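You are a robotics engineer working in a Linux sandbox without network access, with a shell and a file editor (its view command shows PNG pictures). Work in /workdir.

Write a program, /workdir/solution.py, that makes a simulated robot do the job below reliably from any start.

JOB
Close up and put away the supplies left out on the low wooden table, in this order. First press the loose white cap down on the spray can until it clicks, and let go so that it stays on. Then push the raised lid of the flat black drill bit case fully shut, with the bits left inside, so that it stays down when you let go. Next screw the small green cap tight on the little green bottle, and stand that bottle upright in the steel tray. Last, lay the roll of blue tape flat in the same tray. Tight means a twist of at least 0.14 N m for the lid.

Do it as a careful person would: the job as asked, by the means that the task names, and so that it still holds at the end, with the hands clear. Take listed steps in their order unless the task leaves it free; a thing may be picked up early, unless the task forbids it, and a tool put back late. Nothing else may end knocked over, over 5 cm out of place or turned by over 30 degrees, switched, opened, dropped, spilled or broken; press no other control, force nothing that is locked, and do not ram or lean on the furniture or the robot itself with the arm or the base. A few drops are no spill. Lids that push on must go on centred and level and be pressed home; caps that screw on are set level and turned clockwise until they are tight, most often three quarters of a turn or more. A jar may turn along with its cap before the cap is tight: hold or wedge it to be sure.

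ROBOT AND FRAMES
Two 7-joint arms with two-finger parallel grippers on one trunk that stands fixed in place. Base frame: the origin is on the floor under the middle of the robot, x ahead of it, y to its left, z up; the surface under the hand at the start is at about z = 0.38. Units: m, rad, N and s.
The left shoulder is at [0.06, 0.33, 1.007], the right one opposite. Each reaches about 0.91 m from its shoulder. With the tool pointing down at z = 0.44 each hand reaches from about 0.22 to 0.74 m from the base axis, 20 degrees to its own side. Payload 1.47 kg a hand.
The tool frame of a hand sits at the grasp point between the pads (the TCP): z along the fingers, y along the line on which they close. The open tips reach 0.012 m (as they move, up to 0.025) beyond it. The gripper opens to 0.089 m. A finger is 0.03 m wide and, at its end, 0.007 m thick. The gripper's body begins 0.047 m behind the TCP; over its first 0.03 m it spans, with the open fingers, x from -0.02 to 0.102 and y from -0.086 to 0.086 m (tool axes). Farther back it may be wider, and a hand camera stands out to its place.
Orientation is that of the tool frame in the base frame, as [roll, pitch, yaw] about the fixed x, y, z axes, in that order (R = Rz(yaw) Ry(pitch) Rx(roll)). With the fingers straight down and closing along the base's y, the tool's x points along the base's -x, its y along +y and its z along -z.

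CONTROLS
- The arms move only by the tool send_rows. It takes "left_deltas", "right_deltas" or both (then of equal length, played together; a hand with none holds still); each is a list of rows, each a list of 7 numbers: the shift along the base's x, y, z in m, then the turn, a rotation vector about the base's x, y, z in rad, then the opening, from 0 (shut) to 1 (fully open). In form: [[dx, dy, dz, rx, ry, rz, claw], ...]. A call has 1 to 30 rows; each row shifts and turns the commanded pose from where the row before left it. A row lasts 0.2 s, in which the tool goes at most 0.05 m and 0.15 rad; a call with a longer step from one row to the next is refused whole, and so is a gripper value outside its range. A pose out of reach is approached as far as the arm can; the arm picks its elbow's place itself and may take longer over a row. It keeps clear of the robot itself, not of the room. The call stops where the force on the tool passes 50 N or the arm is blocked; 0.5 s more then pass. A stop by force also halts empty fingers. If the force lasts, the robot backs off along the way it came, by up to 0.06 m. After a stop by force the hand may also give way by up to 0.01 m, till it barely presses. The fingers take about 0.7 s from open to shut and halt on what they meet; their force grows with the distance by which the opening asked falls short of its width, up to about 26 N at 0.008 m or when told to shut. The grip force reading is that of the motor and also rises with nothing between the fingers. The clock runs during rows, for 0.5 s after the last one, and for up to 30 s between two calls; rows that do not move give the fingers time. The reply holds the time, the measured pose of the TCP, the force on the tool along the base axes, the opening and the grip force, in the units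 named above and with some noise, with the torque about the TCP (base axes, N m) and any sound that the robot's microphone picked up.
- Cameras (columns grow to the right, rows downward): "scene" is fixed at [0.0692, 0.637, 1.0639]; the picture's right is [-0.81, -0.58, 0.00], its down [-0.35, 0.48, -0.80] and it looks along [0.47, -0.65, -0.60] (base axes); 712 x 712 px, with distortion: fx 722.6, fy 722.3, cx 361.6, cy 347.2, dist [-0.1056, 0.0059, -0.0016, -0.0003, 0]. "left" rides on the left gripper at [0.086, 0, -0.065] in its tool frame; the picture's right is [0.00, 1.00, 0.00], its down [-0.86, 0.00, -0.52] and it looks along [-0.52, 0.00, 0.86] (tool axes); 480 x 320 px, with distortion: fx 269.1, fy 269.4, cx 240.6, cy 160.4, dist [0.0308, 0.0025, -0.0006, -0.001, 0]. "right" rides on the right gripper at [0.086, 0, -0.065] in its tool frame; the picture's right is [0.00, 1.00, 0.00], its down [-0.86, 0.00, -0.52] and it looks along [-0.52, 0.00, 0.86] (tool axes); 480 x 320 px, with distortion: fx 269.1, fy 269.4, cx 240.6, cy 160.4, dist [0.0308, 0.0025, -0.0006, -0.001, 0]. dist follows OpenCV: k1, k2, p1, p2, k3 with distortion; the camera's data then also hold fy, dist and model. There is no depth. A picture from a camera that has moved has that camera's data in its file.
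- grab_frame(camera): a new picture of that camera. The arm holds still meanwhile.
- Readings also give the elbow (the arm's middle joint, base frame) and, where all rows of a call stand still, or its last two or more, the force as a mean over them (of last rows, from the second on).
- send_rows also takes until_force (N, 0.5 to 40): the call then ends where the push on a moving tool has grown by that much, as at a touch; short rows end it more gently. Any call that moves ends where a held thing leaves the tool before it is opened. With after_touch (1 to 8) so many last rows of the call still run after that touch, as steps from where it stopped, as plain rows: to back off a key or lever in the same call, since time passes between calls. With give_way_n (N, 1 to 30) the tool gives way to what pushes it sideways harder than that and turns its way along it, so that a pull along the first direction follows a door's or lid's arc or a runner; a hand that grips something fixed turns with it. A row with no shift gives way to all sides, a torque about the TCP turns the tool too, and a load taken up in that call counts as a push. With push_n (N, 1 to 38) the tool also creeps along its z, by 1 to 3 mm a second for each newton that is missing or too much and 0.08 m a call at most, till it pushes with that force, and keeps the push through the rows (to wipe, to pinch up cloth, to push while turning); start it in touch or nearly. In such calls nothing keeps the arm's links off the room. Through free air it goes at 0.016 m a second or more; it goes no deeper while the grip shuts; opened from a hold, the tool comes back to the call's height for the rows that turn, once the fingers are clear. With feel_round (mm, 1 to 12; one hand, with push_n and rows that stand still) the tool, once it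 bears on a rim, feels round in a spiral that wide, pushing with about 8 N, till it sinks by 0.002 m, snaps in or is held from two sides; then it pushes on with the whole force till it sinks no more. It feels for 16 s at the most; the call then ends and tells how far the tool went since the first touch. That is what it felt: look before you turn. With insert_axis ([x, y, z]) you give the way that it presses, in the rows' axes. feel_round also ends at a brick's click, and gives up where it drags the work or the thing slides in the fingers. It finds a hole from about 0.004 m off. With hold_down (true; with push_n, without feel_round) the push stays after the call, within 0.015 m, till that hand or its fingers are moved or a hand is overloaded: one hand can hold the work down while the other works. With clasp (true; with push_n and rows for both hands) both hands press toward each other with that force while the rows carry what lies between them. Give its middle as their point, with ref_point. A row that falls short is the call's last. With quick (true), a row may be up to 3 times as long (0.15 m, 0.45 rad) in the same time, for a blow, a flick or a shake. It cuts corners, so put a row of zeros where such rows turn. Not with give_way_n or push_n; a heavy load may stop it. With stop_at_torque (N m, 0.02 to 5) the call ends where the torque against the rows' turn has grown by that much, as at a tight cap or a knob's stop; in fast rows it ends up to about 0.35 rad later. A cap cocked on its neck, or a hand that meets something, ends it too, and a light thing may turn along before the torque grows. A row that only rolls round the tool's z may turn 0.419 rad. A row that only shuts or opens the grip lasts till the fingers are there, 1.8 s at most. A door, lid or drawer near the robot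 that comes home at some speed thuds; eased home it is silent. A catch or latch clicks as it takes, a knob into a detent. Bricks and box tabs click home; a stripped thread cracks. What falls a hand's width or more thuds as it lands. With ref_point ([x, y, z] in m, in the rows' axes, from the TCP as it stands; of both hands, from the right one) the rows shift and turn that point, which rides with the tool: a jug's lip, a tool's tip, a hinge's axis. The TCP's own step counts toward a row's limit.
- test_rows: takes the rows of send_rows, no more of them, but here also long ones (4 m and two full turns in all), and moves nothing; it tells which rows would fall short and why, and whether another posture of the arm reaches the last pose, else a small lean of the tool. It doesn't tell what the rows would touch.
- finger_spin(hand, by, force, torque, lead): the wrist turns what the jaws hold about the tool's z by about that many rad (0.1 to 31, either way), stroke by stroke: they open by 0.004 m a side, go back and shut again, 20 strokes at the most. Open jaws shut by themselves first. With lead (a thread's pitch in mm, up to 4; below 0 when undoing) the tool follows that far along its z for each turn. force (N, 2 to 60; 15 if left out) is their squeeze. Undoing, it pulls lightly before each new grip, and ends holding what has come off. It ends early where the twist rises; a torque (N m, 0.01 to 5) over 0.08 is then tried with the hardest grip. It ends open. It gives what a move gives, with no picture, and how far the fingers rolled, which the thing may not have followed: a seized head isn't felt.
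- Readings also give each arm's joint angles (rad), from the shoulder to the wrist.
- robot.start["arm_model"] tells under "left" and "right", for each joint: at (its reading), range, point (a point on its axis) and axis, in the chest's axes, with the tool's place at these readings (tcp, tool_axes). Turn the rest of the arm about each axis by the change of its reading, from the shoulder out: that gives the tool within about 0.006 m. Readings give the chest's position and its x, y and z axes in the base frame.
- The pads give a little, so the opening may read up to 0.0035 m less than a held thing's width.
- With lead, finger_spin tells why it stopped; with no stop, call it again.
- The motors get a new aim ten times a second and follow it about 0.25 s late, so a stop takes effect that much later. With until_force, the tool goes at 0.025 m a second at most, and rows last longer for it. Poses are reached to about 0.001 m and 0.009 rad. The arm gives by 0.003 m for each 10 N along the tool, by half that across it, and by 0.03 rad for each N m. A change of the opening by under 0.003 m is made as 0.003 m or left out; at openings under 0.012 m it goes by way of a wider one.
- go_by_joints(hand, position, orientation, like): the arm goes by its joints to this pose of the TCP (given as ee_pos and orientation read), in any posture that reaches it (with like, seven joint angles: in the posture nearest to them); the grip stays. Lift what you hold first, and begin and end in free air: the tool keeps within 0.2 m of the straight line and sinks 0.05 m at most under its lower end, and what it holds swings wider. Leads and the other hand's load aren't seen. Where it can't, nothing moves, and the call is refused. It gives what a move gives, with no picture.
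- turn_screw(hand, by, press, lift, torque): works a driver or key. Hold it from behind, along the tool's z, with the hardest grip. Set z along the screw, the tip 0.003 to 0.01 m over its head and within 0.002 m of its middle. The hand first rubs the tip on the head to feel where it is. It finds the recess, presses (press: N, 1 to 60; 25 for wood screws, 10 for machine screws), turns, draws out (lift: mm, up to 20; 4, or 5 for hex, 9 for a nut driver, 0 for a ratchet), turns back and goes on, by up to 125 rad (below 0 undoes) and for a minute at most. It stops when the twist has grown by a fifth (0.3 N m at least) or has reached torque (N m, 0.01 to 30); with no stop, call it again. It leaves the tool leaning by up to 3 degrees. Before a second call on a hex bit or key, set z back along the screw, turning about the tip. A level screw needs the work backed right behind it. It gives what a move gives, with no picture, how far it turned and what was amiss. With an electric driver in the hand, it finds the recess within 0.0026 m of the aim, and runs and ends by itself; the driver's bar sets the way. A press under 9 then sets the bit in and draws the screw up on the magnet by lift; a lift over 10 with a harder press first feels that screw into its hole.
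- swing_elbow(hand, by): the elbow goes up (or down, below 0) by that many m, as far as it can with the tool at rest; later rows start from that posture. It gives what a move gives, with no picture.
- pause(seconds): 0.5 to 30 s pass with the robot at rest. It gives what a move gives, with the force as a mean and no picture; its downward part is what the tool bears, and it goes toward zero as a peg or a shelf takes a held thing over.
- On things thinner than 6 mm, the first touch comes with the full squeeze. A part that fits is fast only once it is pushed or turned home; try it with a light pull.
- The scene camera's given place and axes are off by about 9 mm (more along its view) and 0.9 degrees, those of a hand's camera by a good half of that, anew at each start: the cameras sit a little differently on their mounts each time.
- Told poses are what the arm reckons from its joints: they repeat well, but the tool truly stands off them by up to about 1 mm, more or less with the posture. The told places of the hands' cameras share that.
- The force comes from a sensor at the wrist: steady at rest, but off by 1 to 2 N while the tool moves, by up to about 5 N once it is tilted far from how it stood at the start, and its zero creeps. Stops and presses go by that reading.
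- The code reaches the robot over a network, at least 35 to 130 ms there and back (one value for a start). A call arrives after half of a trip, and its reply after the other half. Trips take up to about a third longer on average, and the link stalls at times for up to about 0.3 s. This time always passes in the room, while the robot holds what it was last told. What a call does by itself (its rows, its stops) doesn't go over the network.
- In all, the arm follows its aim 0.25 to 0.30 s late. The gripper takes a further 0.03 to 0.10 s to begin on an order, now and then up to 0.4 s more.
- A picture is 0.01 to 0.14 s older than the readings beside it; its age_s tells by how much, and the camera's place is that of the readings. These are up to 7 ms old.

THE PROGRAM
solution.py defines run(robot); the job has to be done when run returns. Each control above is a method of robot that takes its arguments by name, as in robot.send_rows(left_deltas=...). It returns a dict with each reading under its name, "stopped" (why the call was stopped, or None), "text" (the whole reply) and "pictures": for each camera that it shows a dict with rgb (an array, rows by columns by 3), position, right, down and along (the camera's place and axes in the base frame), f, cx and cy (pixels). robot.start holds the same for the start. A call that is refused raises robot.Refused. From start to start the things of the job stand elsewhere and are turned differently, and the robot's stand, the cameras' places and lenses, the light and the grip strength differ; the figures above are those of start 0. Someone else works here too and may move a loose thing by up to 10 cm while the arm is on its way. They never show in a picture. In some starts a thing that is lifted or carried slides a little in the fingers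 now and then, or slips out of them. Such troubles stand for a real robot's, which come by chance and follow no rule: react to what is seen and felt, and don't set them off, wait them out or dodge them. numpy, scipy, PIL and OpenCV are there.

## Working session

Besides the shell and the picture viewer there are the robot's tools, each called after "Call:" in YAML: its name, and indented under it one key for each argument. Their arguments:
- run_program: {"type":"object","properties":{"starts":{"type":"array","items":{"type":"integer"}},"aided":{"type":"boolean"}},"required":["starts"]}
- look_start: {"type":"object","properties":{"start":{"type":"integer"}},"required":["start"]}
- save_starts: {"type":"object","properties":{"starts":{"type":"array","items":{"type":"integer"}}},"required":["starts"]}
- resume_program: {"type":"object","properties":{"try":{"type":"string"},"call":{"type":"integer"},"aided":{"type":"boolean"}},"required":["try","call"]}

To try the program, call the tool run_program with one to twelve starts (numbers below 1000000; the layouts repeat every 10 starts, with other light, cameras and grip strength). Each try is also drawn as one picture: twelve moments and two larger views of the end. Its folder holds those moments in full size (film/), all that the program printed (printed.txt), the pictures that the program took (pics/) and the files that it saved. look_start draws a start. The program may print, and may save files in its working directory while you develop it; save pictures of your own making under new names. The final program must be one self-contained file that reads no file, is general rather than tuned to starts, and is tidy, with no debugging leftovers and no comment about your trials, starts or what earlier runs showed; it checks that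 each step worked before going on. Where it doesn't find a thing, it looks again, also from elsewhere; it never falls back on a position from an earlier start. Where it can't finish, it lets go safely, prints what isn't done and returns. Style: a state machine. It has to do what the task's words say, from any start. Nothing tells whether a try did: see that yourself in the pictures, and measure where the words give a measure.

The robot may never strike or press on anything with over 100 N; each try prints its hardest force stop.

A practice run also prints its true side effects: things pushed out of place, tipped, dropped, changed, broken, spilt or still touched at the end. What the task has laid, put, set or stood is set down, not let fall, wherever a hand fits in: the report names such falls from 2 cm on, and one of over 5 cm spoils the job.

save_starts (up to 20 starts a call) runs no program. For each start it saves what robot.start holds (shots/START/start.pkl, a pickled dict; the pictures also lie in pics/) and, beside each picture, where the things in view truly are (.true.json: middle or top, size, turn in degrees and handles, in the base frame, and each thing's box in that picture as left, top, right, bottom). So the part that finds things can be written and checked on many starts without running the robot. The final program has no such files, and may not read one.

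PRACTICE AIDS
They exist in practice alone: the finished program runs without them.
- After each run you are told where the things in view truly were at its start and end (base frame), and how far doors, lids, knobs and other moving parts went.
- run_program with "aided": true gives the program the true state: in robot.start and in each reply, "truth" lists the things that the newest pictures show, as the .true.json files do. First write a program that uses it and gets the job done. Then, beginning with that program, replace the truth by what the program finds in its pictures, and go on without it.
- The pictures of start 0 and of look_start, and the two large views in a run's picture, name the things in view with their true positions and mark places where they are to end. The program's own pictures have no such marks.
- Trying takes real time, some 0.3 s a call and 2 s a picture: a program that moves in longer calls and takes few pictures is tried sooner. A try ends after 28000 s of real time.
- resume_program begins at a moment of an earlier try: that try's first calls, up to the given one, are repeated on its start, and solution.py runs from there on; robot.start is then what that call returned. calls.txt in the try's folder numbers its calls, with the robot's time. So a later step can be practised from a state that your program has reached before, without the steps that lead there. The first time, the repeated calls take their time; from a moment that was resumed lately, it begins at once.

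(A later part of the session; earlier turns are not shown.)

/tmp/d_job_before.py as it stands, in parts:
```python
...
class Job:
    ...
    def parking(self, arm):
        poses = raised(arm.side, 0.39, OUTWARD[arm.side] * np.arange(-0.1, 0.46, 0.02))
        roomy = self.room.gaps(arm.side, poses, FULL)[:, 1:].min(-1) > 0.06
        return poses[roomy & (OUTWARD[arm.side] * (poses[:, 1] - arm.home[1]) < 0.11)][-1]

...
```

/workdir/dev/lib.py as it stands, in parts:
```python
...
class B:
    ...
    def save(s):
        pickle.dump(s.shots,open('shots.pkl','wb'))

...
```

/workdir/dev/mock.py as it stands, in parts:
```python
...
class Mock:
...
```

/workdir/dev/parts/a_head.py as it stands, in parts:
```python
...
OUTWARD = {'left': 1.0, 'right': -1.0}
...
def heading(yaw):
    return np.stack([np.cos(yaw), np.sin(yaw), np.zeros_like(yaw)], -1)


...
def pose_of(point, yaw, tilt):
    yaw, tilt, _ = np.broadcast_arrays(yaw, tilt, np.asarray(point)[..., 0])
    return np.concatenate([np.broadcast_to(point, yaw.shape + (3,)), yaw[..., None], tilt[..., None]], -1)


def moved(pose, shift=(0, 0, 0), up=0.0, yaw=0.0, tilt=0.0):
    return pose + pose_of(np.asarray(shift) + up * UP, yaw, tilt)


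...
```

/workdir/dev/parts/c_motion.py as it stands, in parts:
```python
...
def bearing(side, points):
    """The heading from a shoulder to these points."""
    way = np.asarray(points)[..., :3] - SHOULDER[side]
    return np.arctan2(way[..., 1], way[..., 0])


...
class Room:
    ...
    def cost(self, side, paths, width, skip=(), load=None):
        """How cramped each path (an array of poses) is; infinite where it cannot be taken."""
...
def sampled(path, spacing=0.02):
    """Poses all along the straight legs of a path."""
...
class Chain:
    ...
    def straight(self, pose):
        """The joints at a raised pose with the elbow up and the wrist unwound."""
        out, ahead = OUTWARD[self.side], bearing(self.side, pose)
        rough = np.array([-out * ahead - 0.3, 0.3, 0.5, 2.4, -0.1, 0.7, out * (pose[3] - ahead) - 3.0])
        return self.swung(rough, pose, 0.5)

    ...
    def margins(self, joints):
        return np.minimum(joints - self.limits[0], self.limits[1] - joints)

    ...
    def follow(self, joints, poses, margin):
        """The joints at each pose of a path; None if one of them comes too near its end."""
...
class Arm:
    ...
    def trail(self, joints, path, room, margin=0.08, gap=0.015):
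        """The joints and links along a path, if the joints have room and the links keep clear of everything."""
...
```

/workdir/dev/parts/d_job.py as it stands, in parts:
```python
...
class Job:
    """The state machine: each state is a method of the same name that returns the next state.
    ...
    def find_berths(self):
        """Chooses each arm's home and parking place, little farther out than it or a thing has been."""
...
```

```bash
cd /workdir/dev; cat parts/b_camera.py; cat parts/z_dev.py; cat parts/b_truth.py; cat build.sh
```

```text
# ---------------------------------------------------------------- cameras

EDGE, FINE, COARSE = 0.03, 0.7, 2.0
TINTS = np.float32([[1 / 3, 1 / 3, 1 / 3], [-0.5, 1, -0.5], [-1, 0, 1]])


class View:
    """A hand camera's picture. `mount` says how far that camera truly sits from its told place.

    `tints` holds brightness, greenness and blueness, `edges` the doubled direction of each edge,
    `clear` the pixels that the fingers leave free, and `burnt` those where glare leaves nothing to see.
    """

    def __init__(self, picture, mount, fingers, load=None):
        self.lens = np.array([[picture['f'], 0, picture['cx']], [0, picture['fy'], picture['cy']], [0, 0, 1]])
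        self.told = np.array(picture['position']), np.array([picture[k] for k in ('right', 'down', 'along')]).T
        self.mount, self.sway, self.load = mount, np.zeros(6), load
        rgb, inside = (cv2.undistort(image.astype(np.float32), self.lens, np.array(picture['dist']))
                       for image in (picture['rgb'], np.ones(picture['rgb'].shape[:2])))
        self.rgb = rgb  #DEV
        self.tints = np.log(cv2.GaussianBlur(rgb, (0, 0), 0.7) + 12) @ TINTS.T
        self.clear = cv2.erode(np.float32(inside > 0.99), np.ones((5, 5)), borderValue=0)
        self.burnt = cv2.erode(np.float32(rgb.min(-1) > 232), np.ones((5, 5)))
        for corners in fingers:
            self.hide(self.clear, corners, 0.0)
        gx, gy = (cv2.Sobel(self.tints, -1, *order, scale=1 / 8) for order in ((1, 0), (0, 1)))
        strength = (gx * gx + gy * gy).sum(2)[..., None] + EDGE ** 2
        edges = np.stack([gx * gx - gy * gy, 2 * gx * gy], -1).sum(2) / strength
        self.edges = {blur: cv2.GaussianBlur(edges, (0, 0), blur) for blur in (FINE, COARSE)}

    @property
    def eye(self):
        return self.told[0] + self.told[1] @ (self.mount + self.sway)[:3]

    @property
    def axes(self):
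        return self.told[1] @ Rotation.from_rotvec((self.mount + self.sway)[3:]).as_matrix()

    def project(self, points):
        scaled = (points - self.eye.astype(points.dtype)) @ (self.axes @ self.lens.T).astype(points.dtype)
        return np.float32(scaled[..., :2] / np.maximum(scaled[..., 2:], 0.01))

    def hide(self, mask, corners, value):
        """Marks what a convex body with these corners covers."""
        corners = corners[(corners - self.eye) @ self.axes[:, 2] > 0.01]
        if len(corners):
            hull = cv2.convexHull(np.int32(self.project(corners)))
            cv2.fillConvexPoly(mask, hull, value)
            cv2.polylines(mask, [hull], True, value, 4)

    def shift_on_table(self, points):
        """How the points seen on the table move (x, y) with each of the six errors of the camera's place."""
        rays = points - self.eye
        shifts, turns = np.broadcast_to(self.axes.T, (len(rays), 3, 3)), np.cross(self.axes.T, rays[:, None])
        moves = np.concatenate([shifts, turns], 1)
        return np.swapaxes(moves - moves[..., 2:] * (rays / rays[:, 2:])[:, None], 1, 2)[:, :2]


def sample(image, pixels):
    """The picture's values at pixels (an array of any shape); zero outside it."""
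    flat = pixels.reshape(-1, 2)
    rows = np.pad(flat, ((0, 1024 - len(flat) % 1024), (0, 0))).reshape(-1, 1024, 2)
    values = cv2.remap(image, rows, None, cv2.INTER_LINEAR)
    return values.reshape(-1, *image.shape[2:])[:len(flat)].reshape(pixels.shape[:-1] + image.shape[2:])


def table_map(step):
    """Points on the plane of the table top, all over the arms' reach."""
    x, y = np.meshgrid(np.arange(0.1, 0.9, step), np.arange(-0.7, 0.7, step))
    return np.stack([x, y, np.full_like(x, TABLE)], -1).astype(np.float32)


def wall_line(views):
    """The heading and the distance of the wall: it looks bluer than the table that stands against it."""
    offsets, best = np.arange(0.35, 0.95, 0.003), (0.0, None)
    lines = grid(offsets, np.linspace(-0.6, 0.6, 61), [TABLE]).reshape(len(offsets), -1, 3)
    for yaw in np.arange(-1.4, 1.4, 0.01):
        points, fit = np.float32(lines @ turned(yaw).T), 0.0
        for view in views:
            pixels = view.project(points)
            blue, clear = sample(view.tints, pixels)[..., 2], sample(view.clear, pixels)
            step = 2 * (blue[5:-3] - blue[3:-5]) + blue[8:] - blue[:-8]
            fit = fit + np.sum(np.tanh(step / 0.4) * clear[8:] * clear[:-8], 1)
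        best = max(best, (fit.max(), (yaw, offsets[fit.argmax() + 4] + WALL_GAP)), key=lambda item: item[0])
    print('    wall', best)  #DEV
    return best[1] if best[0] > 8 * len(views) else None


def grain_matches(views, wall, reach):
    """Patches of the table top that two views both show: (views, place, shift, how sharply it is told)."""
    step, half = 0.00125, 14
    points, maps = table_map(step), []
    for view in views:
        pixels = view.project(points)
        grey = sample(view.tints, pixels)[..., 0]
        detail = cv2.GaussianBlur(grey, (0, 0), 1.0) - cv2.GaussianBlur(grey, (0, 0), 3.5)
        detail /= np.sqrt(cv2.GaussianBlur(detail ** 2, (0, 0), 4.0) + 0.01 ** 2)
        usable = (sample(view.clear, pixels) > 0.9) & (apart(points, view.eye) < 1.3 * (view.eye[2] - TABLE))
        usable &= np.abs(points @ heading(wall[0]) - wall[1] + TABLE_DEPTH / 2) < TABLE_DEPTH / 2 + 0.01
        maps.append((detail, cv2.erode(np.uint8(usable), np.ones((2 * half + 7,) * 2), borderValue=0)))
    matches, wide = [], half + reach
    for (a, (first, in_first)), (b, (second, in_second)) in itertools.combinations(enumerate(maps), 2):
        for i, j in wide + 20 * np.argwhere((in_first & in_second)[wide:-wide:20, wide:-wide:20]):
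            fit = cv2.matchTemplate(second[i - wide:i + wide, j - wide:j + wide],
                                    first[i - half:i + half, j - half:j + half], cv2.TM_CCOEFF_NORMED)
            row, column = np.unravel_index(fit[1:-1, 1:-1].argmax(), (2 * reach - 1,) * 2)
            top = fit[row:row + 3, column:column + 3]
            cross = (top[0, 2] + top[2, 0] - top[0, 0] - top[2, 2]) / 4
            bend = [[-np.diff(top[1], 2)[0], cross], [cross, -np.diff(top[:, 1], 2)[0]]]
            if top[1, 1] > 0.6 and top.argmax() == 4 and np.linalg.det(bend) > 1e-8:
                fine = np.linalg.solve(bend, [top[1, 2] - top[1, 0], top[2, 1] - top[0, 1]]) / 2
                shift = step * (np.array([column, row]) + 1 - reach + np.clip(fine, -1, 1))
                sharpness = np.linalg.cholesky(bend).T / (step * np.sqrt(1.05 - top[1, 1]))
                matches.append((a, b, points[i, j], shift, sharpness))
    return [np.array(column) for column in zip(*matches)]


def calibrate(views, wall):
    """Corrects the cameras' mounts so that the grain of the table top falls together in all views."""
    count = len(views)
    shared = np.kron([[a.mount is b.mount for b in views] for a in views], np.diag([0.003 ** 2] * 3 + [0.006 ** 2] * 3))
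    spread = shared + np.kron(np.eye(count), np.diag([0.0004 ** 2] * 3 + [0.0006 ** 2] * 3))
    for reach, scales in ((16, (12, 8, 5, 3, 2, 1, 1)), (5, (2, 1, 0.5, 0.5)), (3, (0.5, 0.5))):
        matches = grain_matches(views, wall, reach)
        if not matches:
            return
        first, second, places, shifts, sharpness = matches
        slopes = np.zeros((len(places), 2, count, 6))
        for k, view in enumerate(views):
            slopes[:, :, k] = (1.0 * (first == k) - (second == k))[:, None, None] * view.shift_on_table(places)
        slopes = sharpness @ slopes.reshape(len(places), 2, -1)
        errors = np.concatenate([view.mount + view.sway for view in views])
        wanted = (sharpness @ shifts[..., None])[..., 0] + slopes @ errors
        for scale in scales:
            weights = 1 / (1 + np.sum((wanted - slopes @ errors) ** 2, 1) / scale ** 2) ** 2
            weighed = (slopes * weights[:, None, None]).reshape(-1, 6 * count).T / scale ** 2
            square = weighed @ slopes.reshape(-1, 6 * count) + np.linalg.inv(spread)
            errors = np.linalg.solve(square, weighed @ wanted.ravel())
        print('    calibrate', len(places), 'good %.0f' % weights.sum(), 'median %.2f' % np.median(np.linalg.norm(wanted - slopes @ errors, axis=1)))  #DEV
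        mounts = shared @ np.linalg.solve(spread, errors)
        for view, mount, error in zip(views, mounts.reshape(-1, 6), errors.reshape(-1, 6)):
            view.mount[:], view.sway = mount, error - mount


def finger_corners(position, axes, width):
    """The corners of two boxes round each finger, in the base frame."""
    tip, pad = tip_length(width), width / 2
    boxes = [grid([-0.017, 0.017], [pad - 0.002, pad + 0.011], [tip + 0.002, tip - 0.06]),
             grid([-0.02, 0.02], [pad - 0.002, pad + 0.03], [tip - 0.032, tip - 0.07])]
    return [position + (box * [1, side, 1]) @ axes.T for box in boxes for side in (-1, 1)]


STD=('time','left_ee','left_ori','left_con','left_tor','left_ope','left_fin','left_joint ','left_elb','right_ee','right_ori','right_con','right_tor','right_ope','right_fin','right_joint ','right_elb','chest','left joints','right joints')
np.set_printoptions(precision=4, suppress=True, linewidth=200)
def trace(link, control, a):
    l = link.reply; h = a.get('hand') or ('left' if 'left_deltas' in a else 'right')
    extra = [x[:150] for x in l['text'].split('\n') if not x.startswith(STD + ('stops so', 'left_mean', 'right_mean'))]
    R = Rotation.from_euler('xyz', l[h+'_orientation']).as_matrix()
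    print('   ', h[0], l['time'], l[h+'_ee_pos'], 'yaw %.2f tilt %.2f' % (np.arctan2(-R[0,1], R[1,1]), np.arccos(-R[2,2])), 'F', l[h+'_contact_force'], 'Tz', l[h+'_torque'][2], 'o', l[h+'_opening'], 'q', np.round(l[h+'_joint angles'], 1).tolist(), *extra)
ONLY_SURVEY = False
import pickle
SHOTS, TRUE = [], {}
TNAMES = {'spray can': CAN, 'empty oil bottle': BOTTLE, 'insulating tape': TAPE, 'parts tray': TRAY}
def record(sight, arm, r):
    SHOTS.append(dict(cam=arm.side, pic=r['pictures'][arm.side], truth=r.get('truth'), pose=(arm.pose[:3], arm.axes), opening=float(arm.read('opening')), load=arm.load and arm.load.name, held=arm.load and vars(arm.load.held(arm)), tag='', mount=sight.mounts[arm.side].copy(), known={n: dict(vars(t)) for n, t in sight.things.items()}))
    pickle.dump(SHOTS[-1], open('shots.seq', 'ab'))
    print('    look', len(SHOTS) - 1)
    for t in r.get('truth') or []:
        n = (WHITE_CAP if max(t['size']) > 0.04 else GREEN_CAP) if t['name'] == 'lid' else TNAMES.get(t['name'], t['name'])
        if n in RADIUS and n in TRUE and (apart(t['centre'], TRUE[n]['centre']) > 0.004 and not (arm.load and arm.load.name == n) or abs(t['tilt'] - TRUE[n]['tilt']) > 1): print('    truth', n, t['centre'], 'tilt', t['tilt'])
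        TRUE[n] = t
def report(sight, views, best, scores, reach):
    t = TRUE.get(best.name)
    print('    SEE', best.name, 'reach', reach, best.at, 'yaw %.2f' % best.yaw * (best.name in (CASE, TRAY)), 'closed' * best.closed, np.round(scores, 2), '' if t is None else 'err %s' % np.round(1000 * (best.at - t['centre'])[:2], 1))
def report_load(sight, arm, view, seen):
    held = view.load; t = TRUE.get(held.name); R = turned(arm.pose[3])
    print('    HELD', held.name, *(['unseen'] if not seen else ['%.2f' % seen.score, np.round(1000 * (seen.at - held.at) @ R, 1), 'lean %.2f' % (seen.axis @ R[:, 0])]), '' if t is None else 'true %s tilt %s' % (np.round(1000 * (t['centre'] - held.at - UP * t['size'][2] / 2) @ R, 1), t['tilt']))


import pickle
class Sight:
    """truth stand-in"""
    NAMES = {'spray can': CAN, 'empty oil bottle': BOTTLE, 'insulating tape': TAPE, 'parts tray': TRAY, 'drill bit case': CASE}
    def __init__(self, robot, room):
        self.robot, self.room, self.T, self.shots = robot, room, {}, []
        for c, p in robot.start['pictures'].items(): self.shots.append(dict(cam=c, pic=p, truth=robot.start['truth'], tag='start', pose=None if c=='scene' else (np.array(robot.start[c+'_ee_pos']), Rotation.from_euler('xyz', robot.start[c+'_orientation']).as_matrix()), opening=robot.start.get(c+'_opening')))
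        self.note(robot.start['truth']); self.first = True; self.faint = set(); self.rng = np.random.default_rng(1)
    def note(self, truth):
        seen = {}
        for t in truth:
            n = t['name']
            n = (WHITE_CAP if t['size'][0] > 0.05 else GREEN_CAP) if n == 'lid' else self.NAMES.get(n, n)
            if n in RADIUS and n in self.T and (apart(t['centre'], self.T[n]['centre']) > 0.004 or abs(t['tilt'] - self.T[n]['tilt']) > 1): print('    truth', n, t['centre'], 'tilt', t['tilt'])
            self.T[n] = seen[n] = t
        return seen
    def look(self, arm, resting=False):
        r = self.robot.grab_frame(camera=arm.side)
        self.shots.append(dict(cam=arm.side, pic=r['pictures'][arm.side], truth=r['truth'], pose=(arm.pose[:3], arm.axes), opening=float(arm.read('opening')), load=arm.load and arm.load.name, tag=''))
        pickle.dump(self.shots, open('shots.pkl', 'wb'))
        view = self.note(r['truth'])
        if arm.load: self.inspect_load(arm, view)
        return view
    def confirm(self, name, view, within=0.006):
        was = self.room.things[name]
        return self.find(name, [view]) and apart(was.at, self.room.things[name].at) < 0.006
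    def find(self, name, views, anywhere=False, expected=False):
        if not any(name in v for v in views): print('    unseen', name); return False
        self.put(name); return True
    def put(self, name):
        t = self.T[name]; th = Thing(name, np.array([*t['centre'][:2], max(t['foot_top_z'][0], TABLE)]))
        if name == TRAY:
            th.yaw = np.radians(t['yaw']); self.room.bolts = np.array([[[-0.048, 0.042, .012], [-0.024, 0.042, .012]], [[-0.004, 0.042, .012], [0.024, 0.042, .012]]])
        if name == CASE:
            th.yaw = np.radians(t['yaw'] + 90); th.lid = np.radians(self.T['drill bit case lid']['now']); th.closed = th.lid < 0.03
        for a, b in ((CAN, WHITE_CAP), (BOTTLE, GREEN_CAP)):
            on = apart(self.T[a]['centre'], self.T[b]['centre']) < 0.012 and abs(self.T[b]['foot_top_z'][0] - self.T[a]['foot_top_z'][0] - CAP_SEAT[a]) < 0.006
            if name == a: th.closed = on
            if name == b and on: self.room.things.pop(name, None); return
        if t.get('tilt', 0) > 8: print('    FALLEN', name, t); raise SystemExit
        th.at[:2] += self.rng.normal(0, 0.0007, 2); th.yaw += self.rng.normal(0, 0.008)
        self.room.things[name] = th
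    def survey(self, views):
        for n in (CAN, WHITE_CAP, CASE, BOTTLE, GREEN_CAP, TAPE, TRAY): self.put(n)
        if self.first:
            self.first = False
            self.room.footprints = [t.at for t in self.room.things.values()]
    def find_wall(self, views):
        if self.first:
            A = -0.579; self.room.wall = (A, 0.614 + (np.array(self.T['drill bit case lid']['pivot'][:2]) - [0.538, 0.06]) @ heading(A)[:2] - 0.01)
    def inspect_load(self, arm, view):
        t = view.get(arm.load.name)
        if t:
            foot = (np.array(t['centre']) - UP * t['size'][2] / 2 - arm.pose[:3]) @ arm.axes
            print('    in hand', arm.load.name, 'change', foot - arm.load.foot, 'tilt', t['tilt'])
            if np.abs(foot - arm.load.foot).max() > 0.0015: arm.load.foot = foot
cd /workdir/dev/parts
V="b_camera.py b_shapes.py b_vision.py"
if [ "$1" = truth ]; then cat a_head.py b_truth.py c_motion.py d_job.py z_dev.py > /workdir/solution.py
elif [ "$1" = final ]; then cat a_head.py $V c_motion.py d_job.py | grep -v '#DEV' > /workdir/solution.py
else cat a_head.py $V c_motion.py d_job.py z_dev.py > /workdir/solution.py; fi
python3 -m py_compile /workdir/solution.py
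[ "$1" = final ] || sed -i 's/^def run(robot):/def run(robot):\n    import sys; sys.stdout=open("log.txt","w",buffering=1)/' /workdir/solution.py
[ "$2" = survey ] && sed -i 's/^ONLY_SURVEY = False/ONLY_SURVEY = True/' /workdir/solution.py
true
```

```bash
cd /workdir/runs/053_start410/pics; ls *.png | tr '\n' ' ' | cut -c1-900; python3 - <<'E'
from PIL import Image
import glob
fs=['064_right','066_right','082_left','086_right','110_right','113_right','130_right','132_right','134_right']
W=Image.new('RGB',(1440,960))
for i,f in enumerate(fs): W.paste(Image.open(f+'.png'),(480*(i%3),320*(i//3)))
W.save('/workdir/pics/m0.png')
E
```

```text
000_left.png 000_right.png 000_scene.png 001_left.png 002_right.png 007_left.png 011_right.png 017_left.png 021_left.png 024_left.png 033_right.png 037_right.png 040_right.png 056_right.png 058_right.png 061_right.png 064_right.png 066_right.png 082_left.png 086_right.png 092_left.png 095_left.png 099_left.png 110_right.png 113_right.png 117_right.png 130_right.png 132_right.png 134_right.png 138_right.png 140_right.png 144_right.png 147_right.png 150_right.png 154_right.png 156_right.png 159_right.png 163_right.png 165_right.png 169_right.png 187_left.png 191_right.png 197_left.png 200_left.png 203_left.png 214_right.png 217_right.png 220_right.png 233_right.png 235_right.png 237_right.png 240_right.png 242_right.png 247_right.png 249_right.png 252_right.png 256_right.png 258_right.png 261_right.png 265_right.png 267_right.png 270_right.png 277_right.png 280_right.png 284_right.png 294_
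```

View /workdir/pics/m0.png

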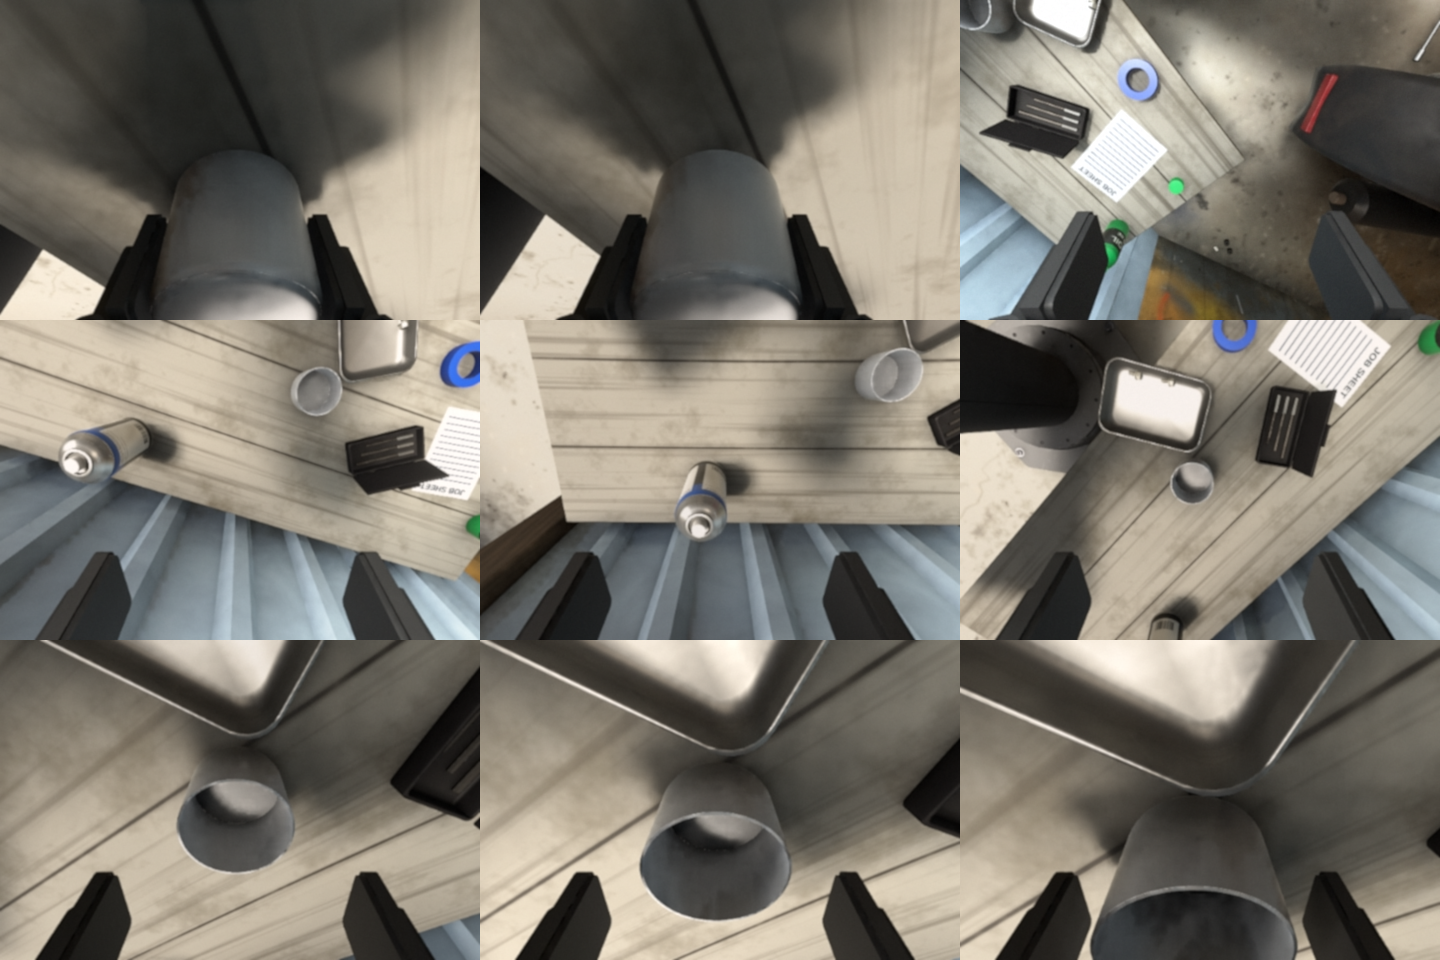

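```bash
cd /workdir/dev; rm -rf parts_053; cp -r parts parts_053; cat mock.py; cat mk1.sh; cat t28.py | head -30
```

```text
"""kinematic mock for planner tests"""
import numpy as np, pickle, sys, io, contextlib, copy, time, importlib.util, os
from scipy.spatial.transform import Rotation as Rot
sys.path.insert(0,'/workdir/dev')
src=''.join(open('/workdir/dev/parts/'+f).read() for f in('a_head.py','b_truth.py','c_motion.py','d_job.py','z_dev.py')).replace("pickle.dump(self.shots, open('shots.pkl', 'wb'))","pass")
open('/tmp/mocksol.py','w').write(src) if __name__=='__main__' else None
sys.path.insert(0,'/tmp'); import mocksol as S
from ds import load
A=-0.579; n=np.array([np.cos(A),np.sin(A)]); t=np.array([-n[1],n[0]])
LAY=[load(k) for k in range(10)]
LAY=[(T,{s['cam']:s['pose'] for s in Sh if s['tag']=='start'}) for Sh,T in LAY]
SIZE={'spray can':(.033,.179),'wcap':(.033,.051),'empty oil bottle':(.022,.128),'gcap':(.014,.016),'insulating tape':(.031,.019)}
class Refused(Exception): pass
def layout(seed):
    rng=np.random.default_rng(seed); T,poses=copy.deepcopy(LAY[seed%10])
    if seed<10: return T,poses
    piv=np.array(T['drill bit case lid']['pivot'][:2]); wall=0.614+(piv-[0.538,0.06])@n
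    def put(nm,s,d): T[nm]['centre'][:2]=list(n*(wall-d)+t*(piv@t+s))
    def ok():
        r=S.Room(); sg=S.Sight.__new__(S.Sight); sg.room=r; sg.T={}; sg.first=False; sg.rng=np.random.default_rng(0); sg.note(list(T.values())); sg.survey([])
        for nm in (S.CAN,S.WHITE_CAP,S.BOTTLE,S.GREEN_CAP,S.TAPE):
            p=r.things[nm].at
            if r.free_radius(p[None],[nm])[0]<S.RADIUS[nm]+0.015: return False
            if not(0.055<wall-p[:2]@n<0.40 and (p[:2]-piv)@t<0.23): return False
        tr=r.things[S.TRAY]; pts=tr.at+S.grid([-.08,-.04,0,.04,.08],[-.055,0,.055],[0])@S.turned(tr.yaw).T
        return r.free_radius(pts,[S.TRAY]).min()>-0.012 and min(b.distance(pts+[0,0,.01]).min() for b in S.blocks_of(r.things[S.CASE]))>0.01 and 0.1<wall-tr.at[:2]@n<0.40
    T0=copy.deepcopy(T)
    while True:
        T.update(copy.deepcopy(T0))
        if seed%20<10:
            put('spray can',rng.uniform(-.43,-.03),rng.uniform(.06,.21)); put('empty oil bottle',rng.uniform(.03,.23),rng.uniform(.06,.17))
            put('insulating tape',rng.uniform(-.08,.06),rng.uniform(.29,.39)); put('parts tray',rng.uniform(-.23,-.1),rng.uniform(.19,.39)); T['parts tray']['yaw']=rng.uniform(-180,180)
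        else:
            nm=rng.choice(list(SIZE)+['parts tray']); a=rng.uniform(0,6.28); T[nm]['centre'][:2]=list(np.array(T[nm]['centre'][:2])+rng.uniform(.04,.1)*np.array([np.cos(a),np.sin(a)]))
        with contextlib.redirect_stdout(io.StringIO()):
            if ok(): return T,poses
def restand(T,seed):
    rng=np.random.default_rng(seed+77); c=np.array(T['drill bit case']['centre'][:2])
    for _ in range(999):
        new=np.array([rng.choice([.46,.51,.56,.61]),rng.choice(np.arange(-.24,.27,.05))]); d=new-c
        P=np.array([T[k]['centre'][:2] for k in list(SIZE)+['parts tray','drill bit case']])+d
        if .57<.604+(new-[.51,.06])@n and P[:,0].min()>.25 and np.minimum(*(np.linalg.norm(P-[.06,y],axis=1) for y in(.33,-.33))).max()<.71: break
    else: d=np.zeros(2)
    for v in T.values():
        for k in('centre','pivot'):
            if v.get(k): v[k]=[*(np.array(v[k][:2])+d),v[k][2]]
    wall=.604+(c+d-[.51,.06])@n; st={}
    for h,lo,hi in(('left',[-.18,.13],[.13,.28]),('right',[-.17,-.29],[.04,-.17])):
        while True:
            p=c+d+rng.uniform(lo,hi)
            if wall-p@n>.07 and np.linalg.norm(p-S.SHOULDER[h][:2])<.7: break
        st[h]=np.array([*p,rng.uniform(.69,.8)])
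    return d,st
class Mock:
    Refused=Refused
    def __init__(s,seed):
        s.T,poses=layout(seed); s.cmd={h:[np.array(poses[h][0]),poses[h][1]] for h in('left','right')}; s.open={h:.0888 for h in s.cmd}; s.held={h:None for h in s.cmd}; s.t=0; s.calls=0
        s.model=pickle.load(open(f'/workdir/shots/{seed%10}/start.pkl','rb'))['arm_model']; s.chain={h:S.Chain(h,s.model[h],[0,0,1.007]) for h in s.cmd}; s.q={h:s.chain[h].rest.copy() for h in s.cmd}; s.cmd={h:[s.chain[h].tcp,np.diag([-1,1,-1.])] for h in s.cmd}
        s.cap0=LAY[seed%10][0]['gcap']['centre']; s.scoot=(9,0); s.armgap=9
        s.d=np.zeros(2)
        if seed>=1000:
            s.d,st=restand(s.T,seed); s.cap0=np.array(s.cap0[:2])+s.d
            for h,c in s.chain.items():
                for p in np.linspace(s.cmd[h][0],st[h],40).tolist()+[st[h]]*5: s.q[h]=s.q[h]+c.step(s.q[h],np.array([*p,0,0]))
                s.cmd[h][0]=st[h]
        s.high={}; s.thread=0; s.twist=0; s.F={h:0 for h in s.cmd}; s.pen={h:0 for h in s.cmd}; s.snapped=False
        s.start=s.reply(); s.start['truth']=s.truth(); s.start['pictures']={}; s.start['arm_model']=s.model; s.start['chest position']=[0,0,1.007]
    def truth(s): return copy.deepcopy(list(s.T.values()))
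    def reply(s,text='',stopped=None):
        r=dict(text=text,stopped=stopped,time=round(s.t,1))
        for h,(p,R) in s.cmd.items():
            r.update({h+'_ee_pos':(p+[0,0,s.pen[h]]).round(4).tolist(),h+'_orientation':Rot.from_matrix(R).as_euler('xyz').round(3).tolist(),h+'_contact_force':[0,0,s.pen[h]*1700],h+'_torque':[0,0,s.twist],h+'_opening':s.open[h],h+'_joint angles':s.q[h].round(3).tolist()})
        return r
    def grab_frame(s,camera): return dict(pictures={camera:None},truth=s.truth())
    def go_by_joints(s,hand,position,orientation,like):
        c=s.chain[hand]; P=np.array([c.forward(q)[0] for q in np.linspace(s.q[hand],like,15)]); line=np.linspace(P[0],P[-1],40)
        dev=np.linalg.norm(P[:,None]-line,axis=-1).min(1).max(); sink=min(P[0,2],P[-1,2])-P[:,2].min(); print('  BYJ %.3f %.3f'%(dev,sink))
        assert np.linalg.norm(P[-1]-position)<.003 and np.abs(c.forward(np.array(like))[1]-Rot.from_euler('xyz',orientation).as_matrix()).max()<.01
        if dev>0.19 or sink>0.045: print('  setback (note) joints dev %.3f sink %.3f'%(dev,sink))
        s.q[hand]=np.array(like); s.cmd[hand]=[np.array(position),Rot.from_euler('xyz',orientation).as_matrix()]; s.t+=2; return s.reply()
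    def test_rows(s,**k): return dict(text='ok')
    def foot(s,nm): return np.array([*s.T[nm]['centre'][:2],s.T[nm]['foot_top_z'][0]])
    def setfoot(s,nm,f):
        H=SIZE[nm][1]; s.T[nm]['centre']=[f[0],f[1],f[2]+H/2]; s.T[nm]['foot_top_z']=[f[2],f[2]+H]
    def support(s,nm,f):
        if nm=='wcap' and S.apart(f,s.foot('spray can'))<.01: return .527
        if nm=='gcap' and S.apart(f,s.foot('empty oil bottle'))<.01: return .498
        return .384 if S.apart(f,s.T['parts tray']['centre'])<.06 else .38
    def send_rows(s,until_force=None,stop_at_torque=None,push_n=None,feel_round=None,**k):
        (key,rows),=k.items(); h=key[:-7]; s.calls+=1; s.t+=.5; text=''
        for r in rows:
            assert np.linalg.norm(r[:3])<=.05 and np.linalg.norm(r[3:6])<=.15 and 0<=r[6]<=1,r
            s.t+=.2; p,R=s.cmd[h]; p=p+r[:3]; R=Rot.from_rotvec(r[3:6]).as_matrix()@R; s.cmd[h]=[p,R]; w=r[6]*.0888
            c=s.chain[h]
            for fr in (.25,.33,.5,1,1):
                x,Q,P,A=c.forward(s.q[h]); e=np.append(p-x,.3*Rot.from_matrix(R@Q.T).as_rotvec())*fr; J=np.hstack([np.cross(A,x-P),.3*A])
                s.q[h]=s.q[h]+J@np.linalg.solve(J.T@J+1e-4*np.eye(6),e)
            if h=='left':
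                cap=s.cap0; L=c.links(s.q[h]); g=S.Block(np.array([cap[0]-.22,cap[1]+.31+.3,.41]),(.13,.3,.41)).distance(L).min()-.052
                if g<s.scoot[0]: s.scoot=(g,s.t)
            if s.held['right'] and s.held['right'][0]=='empty oil bottle' and h=='left':
                s.armgap=min(s.armgap,S.link_gap(c.links(s.q[h]),s.chain['right'].links(s.q['right'])))
            if c.margins(s.q[h]).min()<0 and s.t>12: print('  LIMIT setback',h,s.q[h]); s.q[h]=np.clip(s.q[h],*c.limits)
            if s.held[h] and w>s.open[h]: s.held[h]=None; s.twist=0
            if not s.held[h]:
                s.open[h]=w
                if w==0:
                    for nm,(rad,H) in SIZE.items():
                        f=s.foot(nm); tip=p+.018*R[:,2]
                        if S.apart(tip,f)<.012 and f[2]<tip[2]<f[2]+H:
                            s.held[h]=(nm,(f-p)@R); s.open[h]=.022 if nm=='empty oil bottle' and tip[2]-f[2]>.1 else 2*rad
                            if nm=='empty oil bottle' and tip[2]-f[2]>.1 and s.thread>0: s.open[h]=.028
                            if nm=='empty oil bottle' or nm=='gcap' and s.thread>0 and s.held['right']: 
                                if s.thread>0 and h=='left' and s.held['right']: continue
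                            if nm=='gcap' and s.thread>0 and (h=='right' or not s.held['right']): s.held[h]=('empty oil bottle',(s.foot('empty oil bottle')-p)@R)
                    if s.held['right'] and h=='left' and S.apart(p,s.foot('gcap'))<.005 and s.foot('gcap')[2]>.49: s.held[h]=('gcap',(s.foot('gcap')-p)@R); s.open[h]=.028
            pen=0
            if s.held[h]:
                nm,off=s.held[h]; f=p+R@off; z=s.support(nm,f); pen=max(0,z-f[2]); f[2]+=pen
                if nm=='gcap' and z>.49 and f[2]<.5 and r[5]<-.02:
                    s.thread-=r[5]; s.twist=max(0,(s.thread-4.1)*.4); pen=0
                    if stop_at_torque and s.twist>stop_at_torque: return s.reply('stopped','torque')
                if nm=='empty oil bottle' and s.thread>0: s.setfoot('gcap',f+[0,0,.116])
                if f[2]>.43: s.high[nm[:4]]=s.high.get(nm[:4],0)+np.linalg.norm(r[:3])
                s.setfoot(nm,f)
                if nm=='wcap' and z>.5 and pen>.007 and not s.snapped: s.snapped=True; text='heard: snap'
            elif w==0 and S.apart(p,s.T['drill bit case']['centre'])<.065:
                low=p[2]+.0243*R[2,2]-.015*abs(R[2,0]); pen=max(0,.4055-low)
                if pen: s.T['drill bit case lid']['now']=0
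            s.pen[h]=pen
            if pen and until_force: s.cmd[h][0]=p+[0,0,pen]; s.pen[h]=0; return s.reply('stopped',"row's line")
        return s.reply(text)
_rec=S.Job.recover
def rec(self):
    if self.setbacks>1: raise Refused('too many')
    return _rec(self)
S.Job.recover=rec
def one(seed):
    o=io.StringIO(); t0=time.process_time()
    with contextlib.redirect_stdout(o):
        m=Mock(seed)
        try: S.run(m)
        except BaseException:
            import traceback; print(traceback.format_exc())
    txt=o.getvalue(); open(f'/tmp/mock{seed}.txt','w').write(txt)
    L=txt.split('\n'); costs=[]
    return f"{seed} case={(100*np.array(m.T['drill bit case']['centre'][:2])).round().astype(int).tolist()} {'DONE' if 'job is done' in txt else 'FAIL'} t={m.t:.0f} scoot={1000*m.scoot[0]:.0f}@{m.scoot[1]:.0f} arms={1000*m.armgap:.0f} high={ {k:int(100*v) for k,v in m.high.items()} } tries={txt.count('    try ')} calls={m.calls} cpu={time.process_time()-t0:.0f} {' '.join(costs)} "+' | '.join(l.strip() for l in L if 'setback' in l)[:200]+(txt[-500:] if 'Traceback' in txt else '')
if __name__=='__main__':
    from multiprocessing import Pool
    with Pool(2) as p:
        for r in p.imap(one,range(int(sys.argv[1]),int(sys.argv[2]))): print(r,flush=True)
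# mock on listed seeds
OMP_NUM_THREADS=1 python3 - "$@" <<'PY' 2>&1 | sed -E 's/ -?[0-9]+\.[0-9]+(r[0-9]+)?//g; s/setback \(note\) swing dev//; s/-?[0-9.]+,,\]//g' | cut -c1-260
import sys,subprocess
subprocess.run('python3 mock.py 0 0',shell=True)
import mock
from multiprocessing import Pool
with Pool(2) as p:
    for r in p.imap(mock.one,[int(x) for x in sys.argv[1:]]): print(r,flush=True)
PY
import mock, numpy as np, io, contextlib, sys, collections
S=mock.S
why=collections.Counter()
def rt(self,arm,path,gap=.015):
    r=orig(self,arm,path,gap)
    if r is None and self.hold is None:
        back=[S.moved(path[-1],up=max(0,S.TRAVEL-path[-1][2])),self.room.parking[arm.side]]
        P=S.sampled([arm.aim,*path,*back],.01); t=arm.chain.follow(arm.joints,P,.08)
        if t is None:
            t=arm.chain.follow(arm.joints,P,-9)
            w='jump' if t is None else 'limit j%d'%(1+arm.chain.margins(t).min(0).argmin())
        else:
            links=np.array([arm.chain.links(q) for q in t[::3]]); G=np.array([b.distance(links[:,:-2])-S.LINK_RADIUS for b in self.room.blocks()])
            b,k,l=np.unravel_index(G.argmin(),G.shape); n=len(S.sampled([arm.aim,*path],.01))//3
            w='wound' if abs(t[-1,4])>.6 else 'block%d link%d %s gap%.0f'%(b,l,'back' if k>n else 'way',1000*G.min())
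        print('      why',w, 'z=%.2f'%max(p[2] for p in path))
    return r
orig=S.Job.round_trip; S.Job.round_trip=rt
print(mock.one(int(sys.argv[1])))
```

```bash
cd /workdir/dev; python3 mock.py 0 0; cat > t30.py <<'E'
import mock, numpy as np, sys
S=mock.S
m=mock.Mock(0); job=S.Job(m); job.room.wall=(-0.579,0.62); job.room.footprints=[np.array([.5,.3,.38]),np.array([.4,-.3,.38])]; job.find_berths()
print(job.left.chain.limits.round(2))
A,B=float(sys.argv[1]),float(sys.argv[2])
for arm in job.arms:
    q=arm.chain.straight(arm.home)
    print(arm.side)
    for x in (.3,.38,.46,.54):
        for y in (-.25,-.15,-.05,.05,.15,.25):
            spot=np.array([x,y,.38])
            if spot@S.heading(-.579)>.55 or spot@S.heading(-.579)<.19: continue
            out=''
            for tw in np.arange(-.6,6,.2):
                yaw=S.bearing(arm.side,spot)+S.OUTWARD[arm.side]*tw
                a=S.pose_of(spot+[0,0,.035],yaw,A); b=S.pose_of(spot+[0,0,.035],yaw,B)
                path=np.array([S.moved(a,up=.07),a,S.moved(a,up=.04),S.moved(b,up=.04),b,S.moved(b,up=.07)])
                c=job.room.cost(arm.side,path[None],.07)[0]
                if not np.isfinite(c): out+=' '; continue
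                park=job.room.parking[arm.side]
                full=[arm.home,park,S.moved(a,up=.225),*path,S.moved(b,up=.225),park]
                t,_=arm.trail(q,full,job.room)
                out+='x' if t is None else 'w' if abs(t[-1,4])>.6 else '#'
            print('%.2f %5.2f |%s|'%(x,y,out))
E
python3 t30.py .55 -1.02; python3 t30.py -1.02 .55
```

```text
[[-3.05 -2.02 -3.05 -0.05 -3.05 -1.66 -3.05]
 [ 3.05  2.06  3.05  3.16  3.05  3.11  3.05]]
left
0.30 -0.25 |                                 |
0.30 -0.15 |                                 |
0.30 -0.05 |             xx                  |
0.30  0.05 |            xxxxxx            x  |
0.38 -0.25 |                                 |
0.38 -0.15 |                                 |
0.38 -0.05 |           x          x          |
0.38  0.05 |         xxxxxxxxxxxxx    xxx    |
0.38  0.15 |       #wwxxxxxxxxxxxx   xxxxxx  |
0.46 -0.25 |                                 |
0.46 -0.15 |                                 |
0.46 -0.05 |                         x       |
0.46  0.05 |           xxxxxx    xxxxxx      |
0.46  0.15 |          xxxxxxxxxxxxxxxxxxx    |
0.46  0.25 |         xxxxxxxxxxxxxxxxxxxxx   |
0.54 -0.15 |                                 |
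0.54 -0.05 |                                 |
0.54  0.05 |                                 |
0.54  0.15 |            xxx        xxxx      |
0.54  0.25 |           xxxxxx    xxxxxxx     |
right
0.30 -0.25 |           xxx             xxxx  |
0.30 -0.15 |           xxxxx             xxx |
0.30 -0.05 |            xxxxxx            x  |
0.30  0.05 |             xxxxxxx             |
0.38 -0.25 |xx           xxxxxxxx     xxxxxxx|
0.38 -0.15 |            xxxxxxxxxx   xxxxxx  |
0.38 -0.05 |         xxxxxxxxxxxxx    xxx    |
0.38  0.05 |           xxxxx      x          |
0.38  0.15 |                                 |
0.46 -0.25 |              xxx            x   |
0.46 -0.15 |              xxxxxxx       x    |
0.46 -0.05 |             xxxx    xxxxxxx     |
0.46  0.05 |            x            x       |
0.46  0.15 |                                 |
0.46  0.25 |                                 |
0.54 -0.15 |                                 |
0.54 -0.05 |                                 |
0.54  0.05 |                                 |
0.54  0.15 |                                 |
0.54  0.25 |                                 |
[[-3.05 -2.02 -3.05 -0.05 -3.05 -1.66 -3.05]
 [ 3.05  2.06  3.05  3.16  3.05  3.11  3.05]]
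left
0.30 -0.25 |                                 |
0.30 -0.15 |                                 |
0.30 -0.05 |             xx                  |
0.30  0.05 |            xxxxxx            x  |
0.38 -0.25 |                                 |
0.38 -0.15 |                                 |
0.38 -0.05 |           x          x          |
0.38  0.05 |         xxxxxxxxxxxxx    xxx    |
0.38  0.15 |       xxxxxxxxxxxxxxx   xxxxxx  |
0.46 -0.25 |                                 |
0.46 -0.15 |                                 |
0.46 -0.05 |                         x       |
0.46  0.05 |           ####xx    xxxxxx      |
0.46  0.15 |          ####xxxxxxxxxxxxxxx    |
0.46  0.25 |         #####xxxxxxxxxxxxxxxx   |
0.54 -0.15 |                                 |
0.54 -0.05 |                                 |
0.54  0.05 |                                 |
0.54  0.15 |            ###        xxxx      |
0.54  0.25 |           ####xx    xxxxxxx     |
right
0.30 -0.25 |           xxx             xxxx  |
0.30 -0.15 |           xxxxx             xxx |
0.30 -0.05 |            xxxxxx            x  |
0.30  0.05 |             xxxxxxx             |
0.38 -0.25 |xx           xxxxxxxx     xxxxxxx|
0.38 -0.15 |            xxxxxxxxxx   xxxxxx  |
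0.38 -0.05 |         xxxxxxxxxxxxx    xxx    |
0.38  0.05 |           xxxxx      x          |
0.38  0.15 |                                 |
0.46 -0.25 |              xxx            x   |
0.46 -0.15 |              xxxxxxx       x    |
0.46 -0.05 |             xxxx    xxxxxxx     |
0.46  0.05 |            x            x       |
0.46  0.15 |                                 |
0.46  0.25 |                                 |
0.54 -0.15 |                                 |
0.54 -0.05 |                                 |
0.54  0.05 |                                 |
0.54  0.15 |                                 |
0.54  0.25 |                                 |
```

```bash
cd /workdir/dev; cat > t31.py <<'E'
import mock, numpy as np, sys
S=mock.S
m=mock.Mock(0); job=S.Job(m); job.room.wall=(-0.579,0.62); job.room.footprints=[np.array([.5,.3,.38]),np.array([.4,-.3,.38])]; job.find_berths()
T=[float(x) for x in sys.argv[1:]]
for arm in job.arms:
    q=arm.chain.straight(arm.home)
    print(arm.side, T)
    for x,y in ([(.38,.05),(.46,.05),(.46,.15),(.54,.2)] if arm.side=='left' else [(.3,-.25),(.3,-.1),(.38,-.25),(.38,-.15),(.38,-.05),(.46,-.15),(.46,-.05)]):
        spot=np.array([x,y,.38]); line=''
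        for A in T:
            out=''
            for tw in np.arange(-.6,6,.2):
                yaw=S.bearing(arm.side,spot)+S.OUTWARD[arm.side]*tw
                a=S.pose_of(spot+[0,0,.035+.08*(A>.7)],yaw,A)
                path=np.array([S.moved(a,up=.07),a])
                c=job.room.cost(arm.side,path[None],.07)[0]
                if not np.isfinite(c): out+=' '; continue
                park=job.room.parking[arm.side]
                full=[arm.home,park,S.moved(a,up=.225),*path,S.moved(a,up=.225),park]
                t,_=arm.trail(q,full,job.room)
                if t is None:
                    t=arm.chain.follow(q,S.sampled(full,.01),-9)
                    out+='j' if t is None else str(1+arm.chain.margins(t).min(0).argmin()) if arm.chain.margins(t).min()<.08 else 'b'
                else: out+='w' if abs(t[-1,4])>.6 else '#'
            line+='|'+out
        print('%.2f %5.2f %s|'%(x,y,line))
E
python3 t31.py .55 -.75 -1.02 .87
```

```text
left [0.55, -0.75, -1.02, 0.87]
0.38  0.05 |5555#############################|77   ###########222222j6j6jjjjjjj|         ######7227777    555    |55555    #####  ###############jj|
0.46  0.05 |555##############    ############|         #######222222227jjjjj   |           ####2222j7jjj55j      |55555##########         #######jj|
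0.46  0.15 |5555#############################|7     ##########2222222667jjjjjj |          #####77j7j75jj5j555    |55555#############   ############|
0.54  0.20 |##5#############      ###########|         #######222222222jjjj    |           ####72jj7jjjjjjj      |5555##########          #########|
right [0.55, -0.75, -1.02, 0.87]
0.30 -0.25 |          #########bbbbbbbbbbbb  |7##bbbbbbb77777           5555555|777bb      777             555555|           #w###bbbbbb    bbbb   |
0.30 -0.10 |            ##############bbbbbb |7########bbbbbb27            5555|7777####bbbbb7777            5555|j            ##########bbbbbbbbb |
0.38 -0.25 |jjj 5b############bbb     bbbb7j7|777         77j77777555555555555j|77           77777777  5555555555|jjj    jjj#######bb         bbbbb|
0.38 -0.15 |5j55###################bbbbbbbbb2|777##bbb  bbbbb2j7jjjj57555555jjj|            b777777777   555555  |jjjj    ############bb     bbbbbb|
0.38 -0.05 |5555########################bbbbb|77   ####bbbbbbb222222266j7jjjjjj|         bbbbb7777jj75    555    |55555    ################bbbbbbbb|
0.46 -0.15 |bj55b#############bbb       bbbb2|7            bbb2222222667jjjjjj |              7jjjj775j5j5555    |jj555############b           bbbb|
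0.46 -0.05 |#j5##############    #######bbbbb|            bbbb222222227jjjjj   |             bb222jj2j2jjjjj     |55555##########             bbbbb|
```

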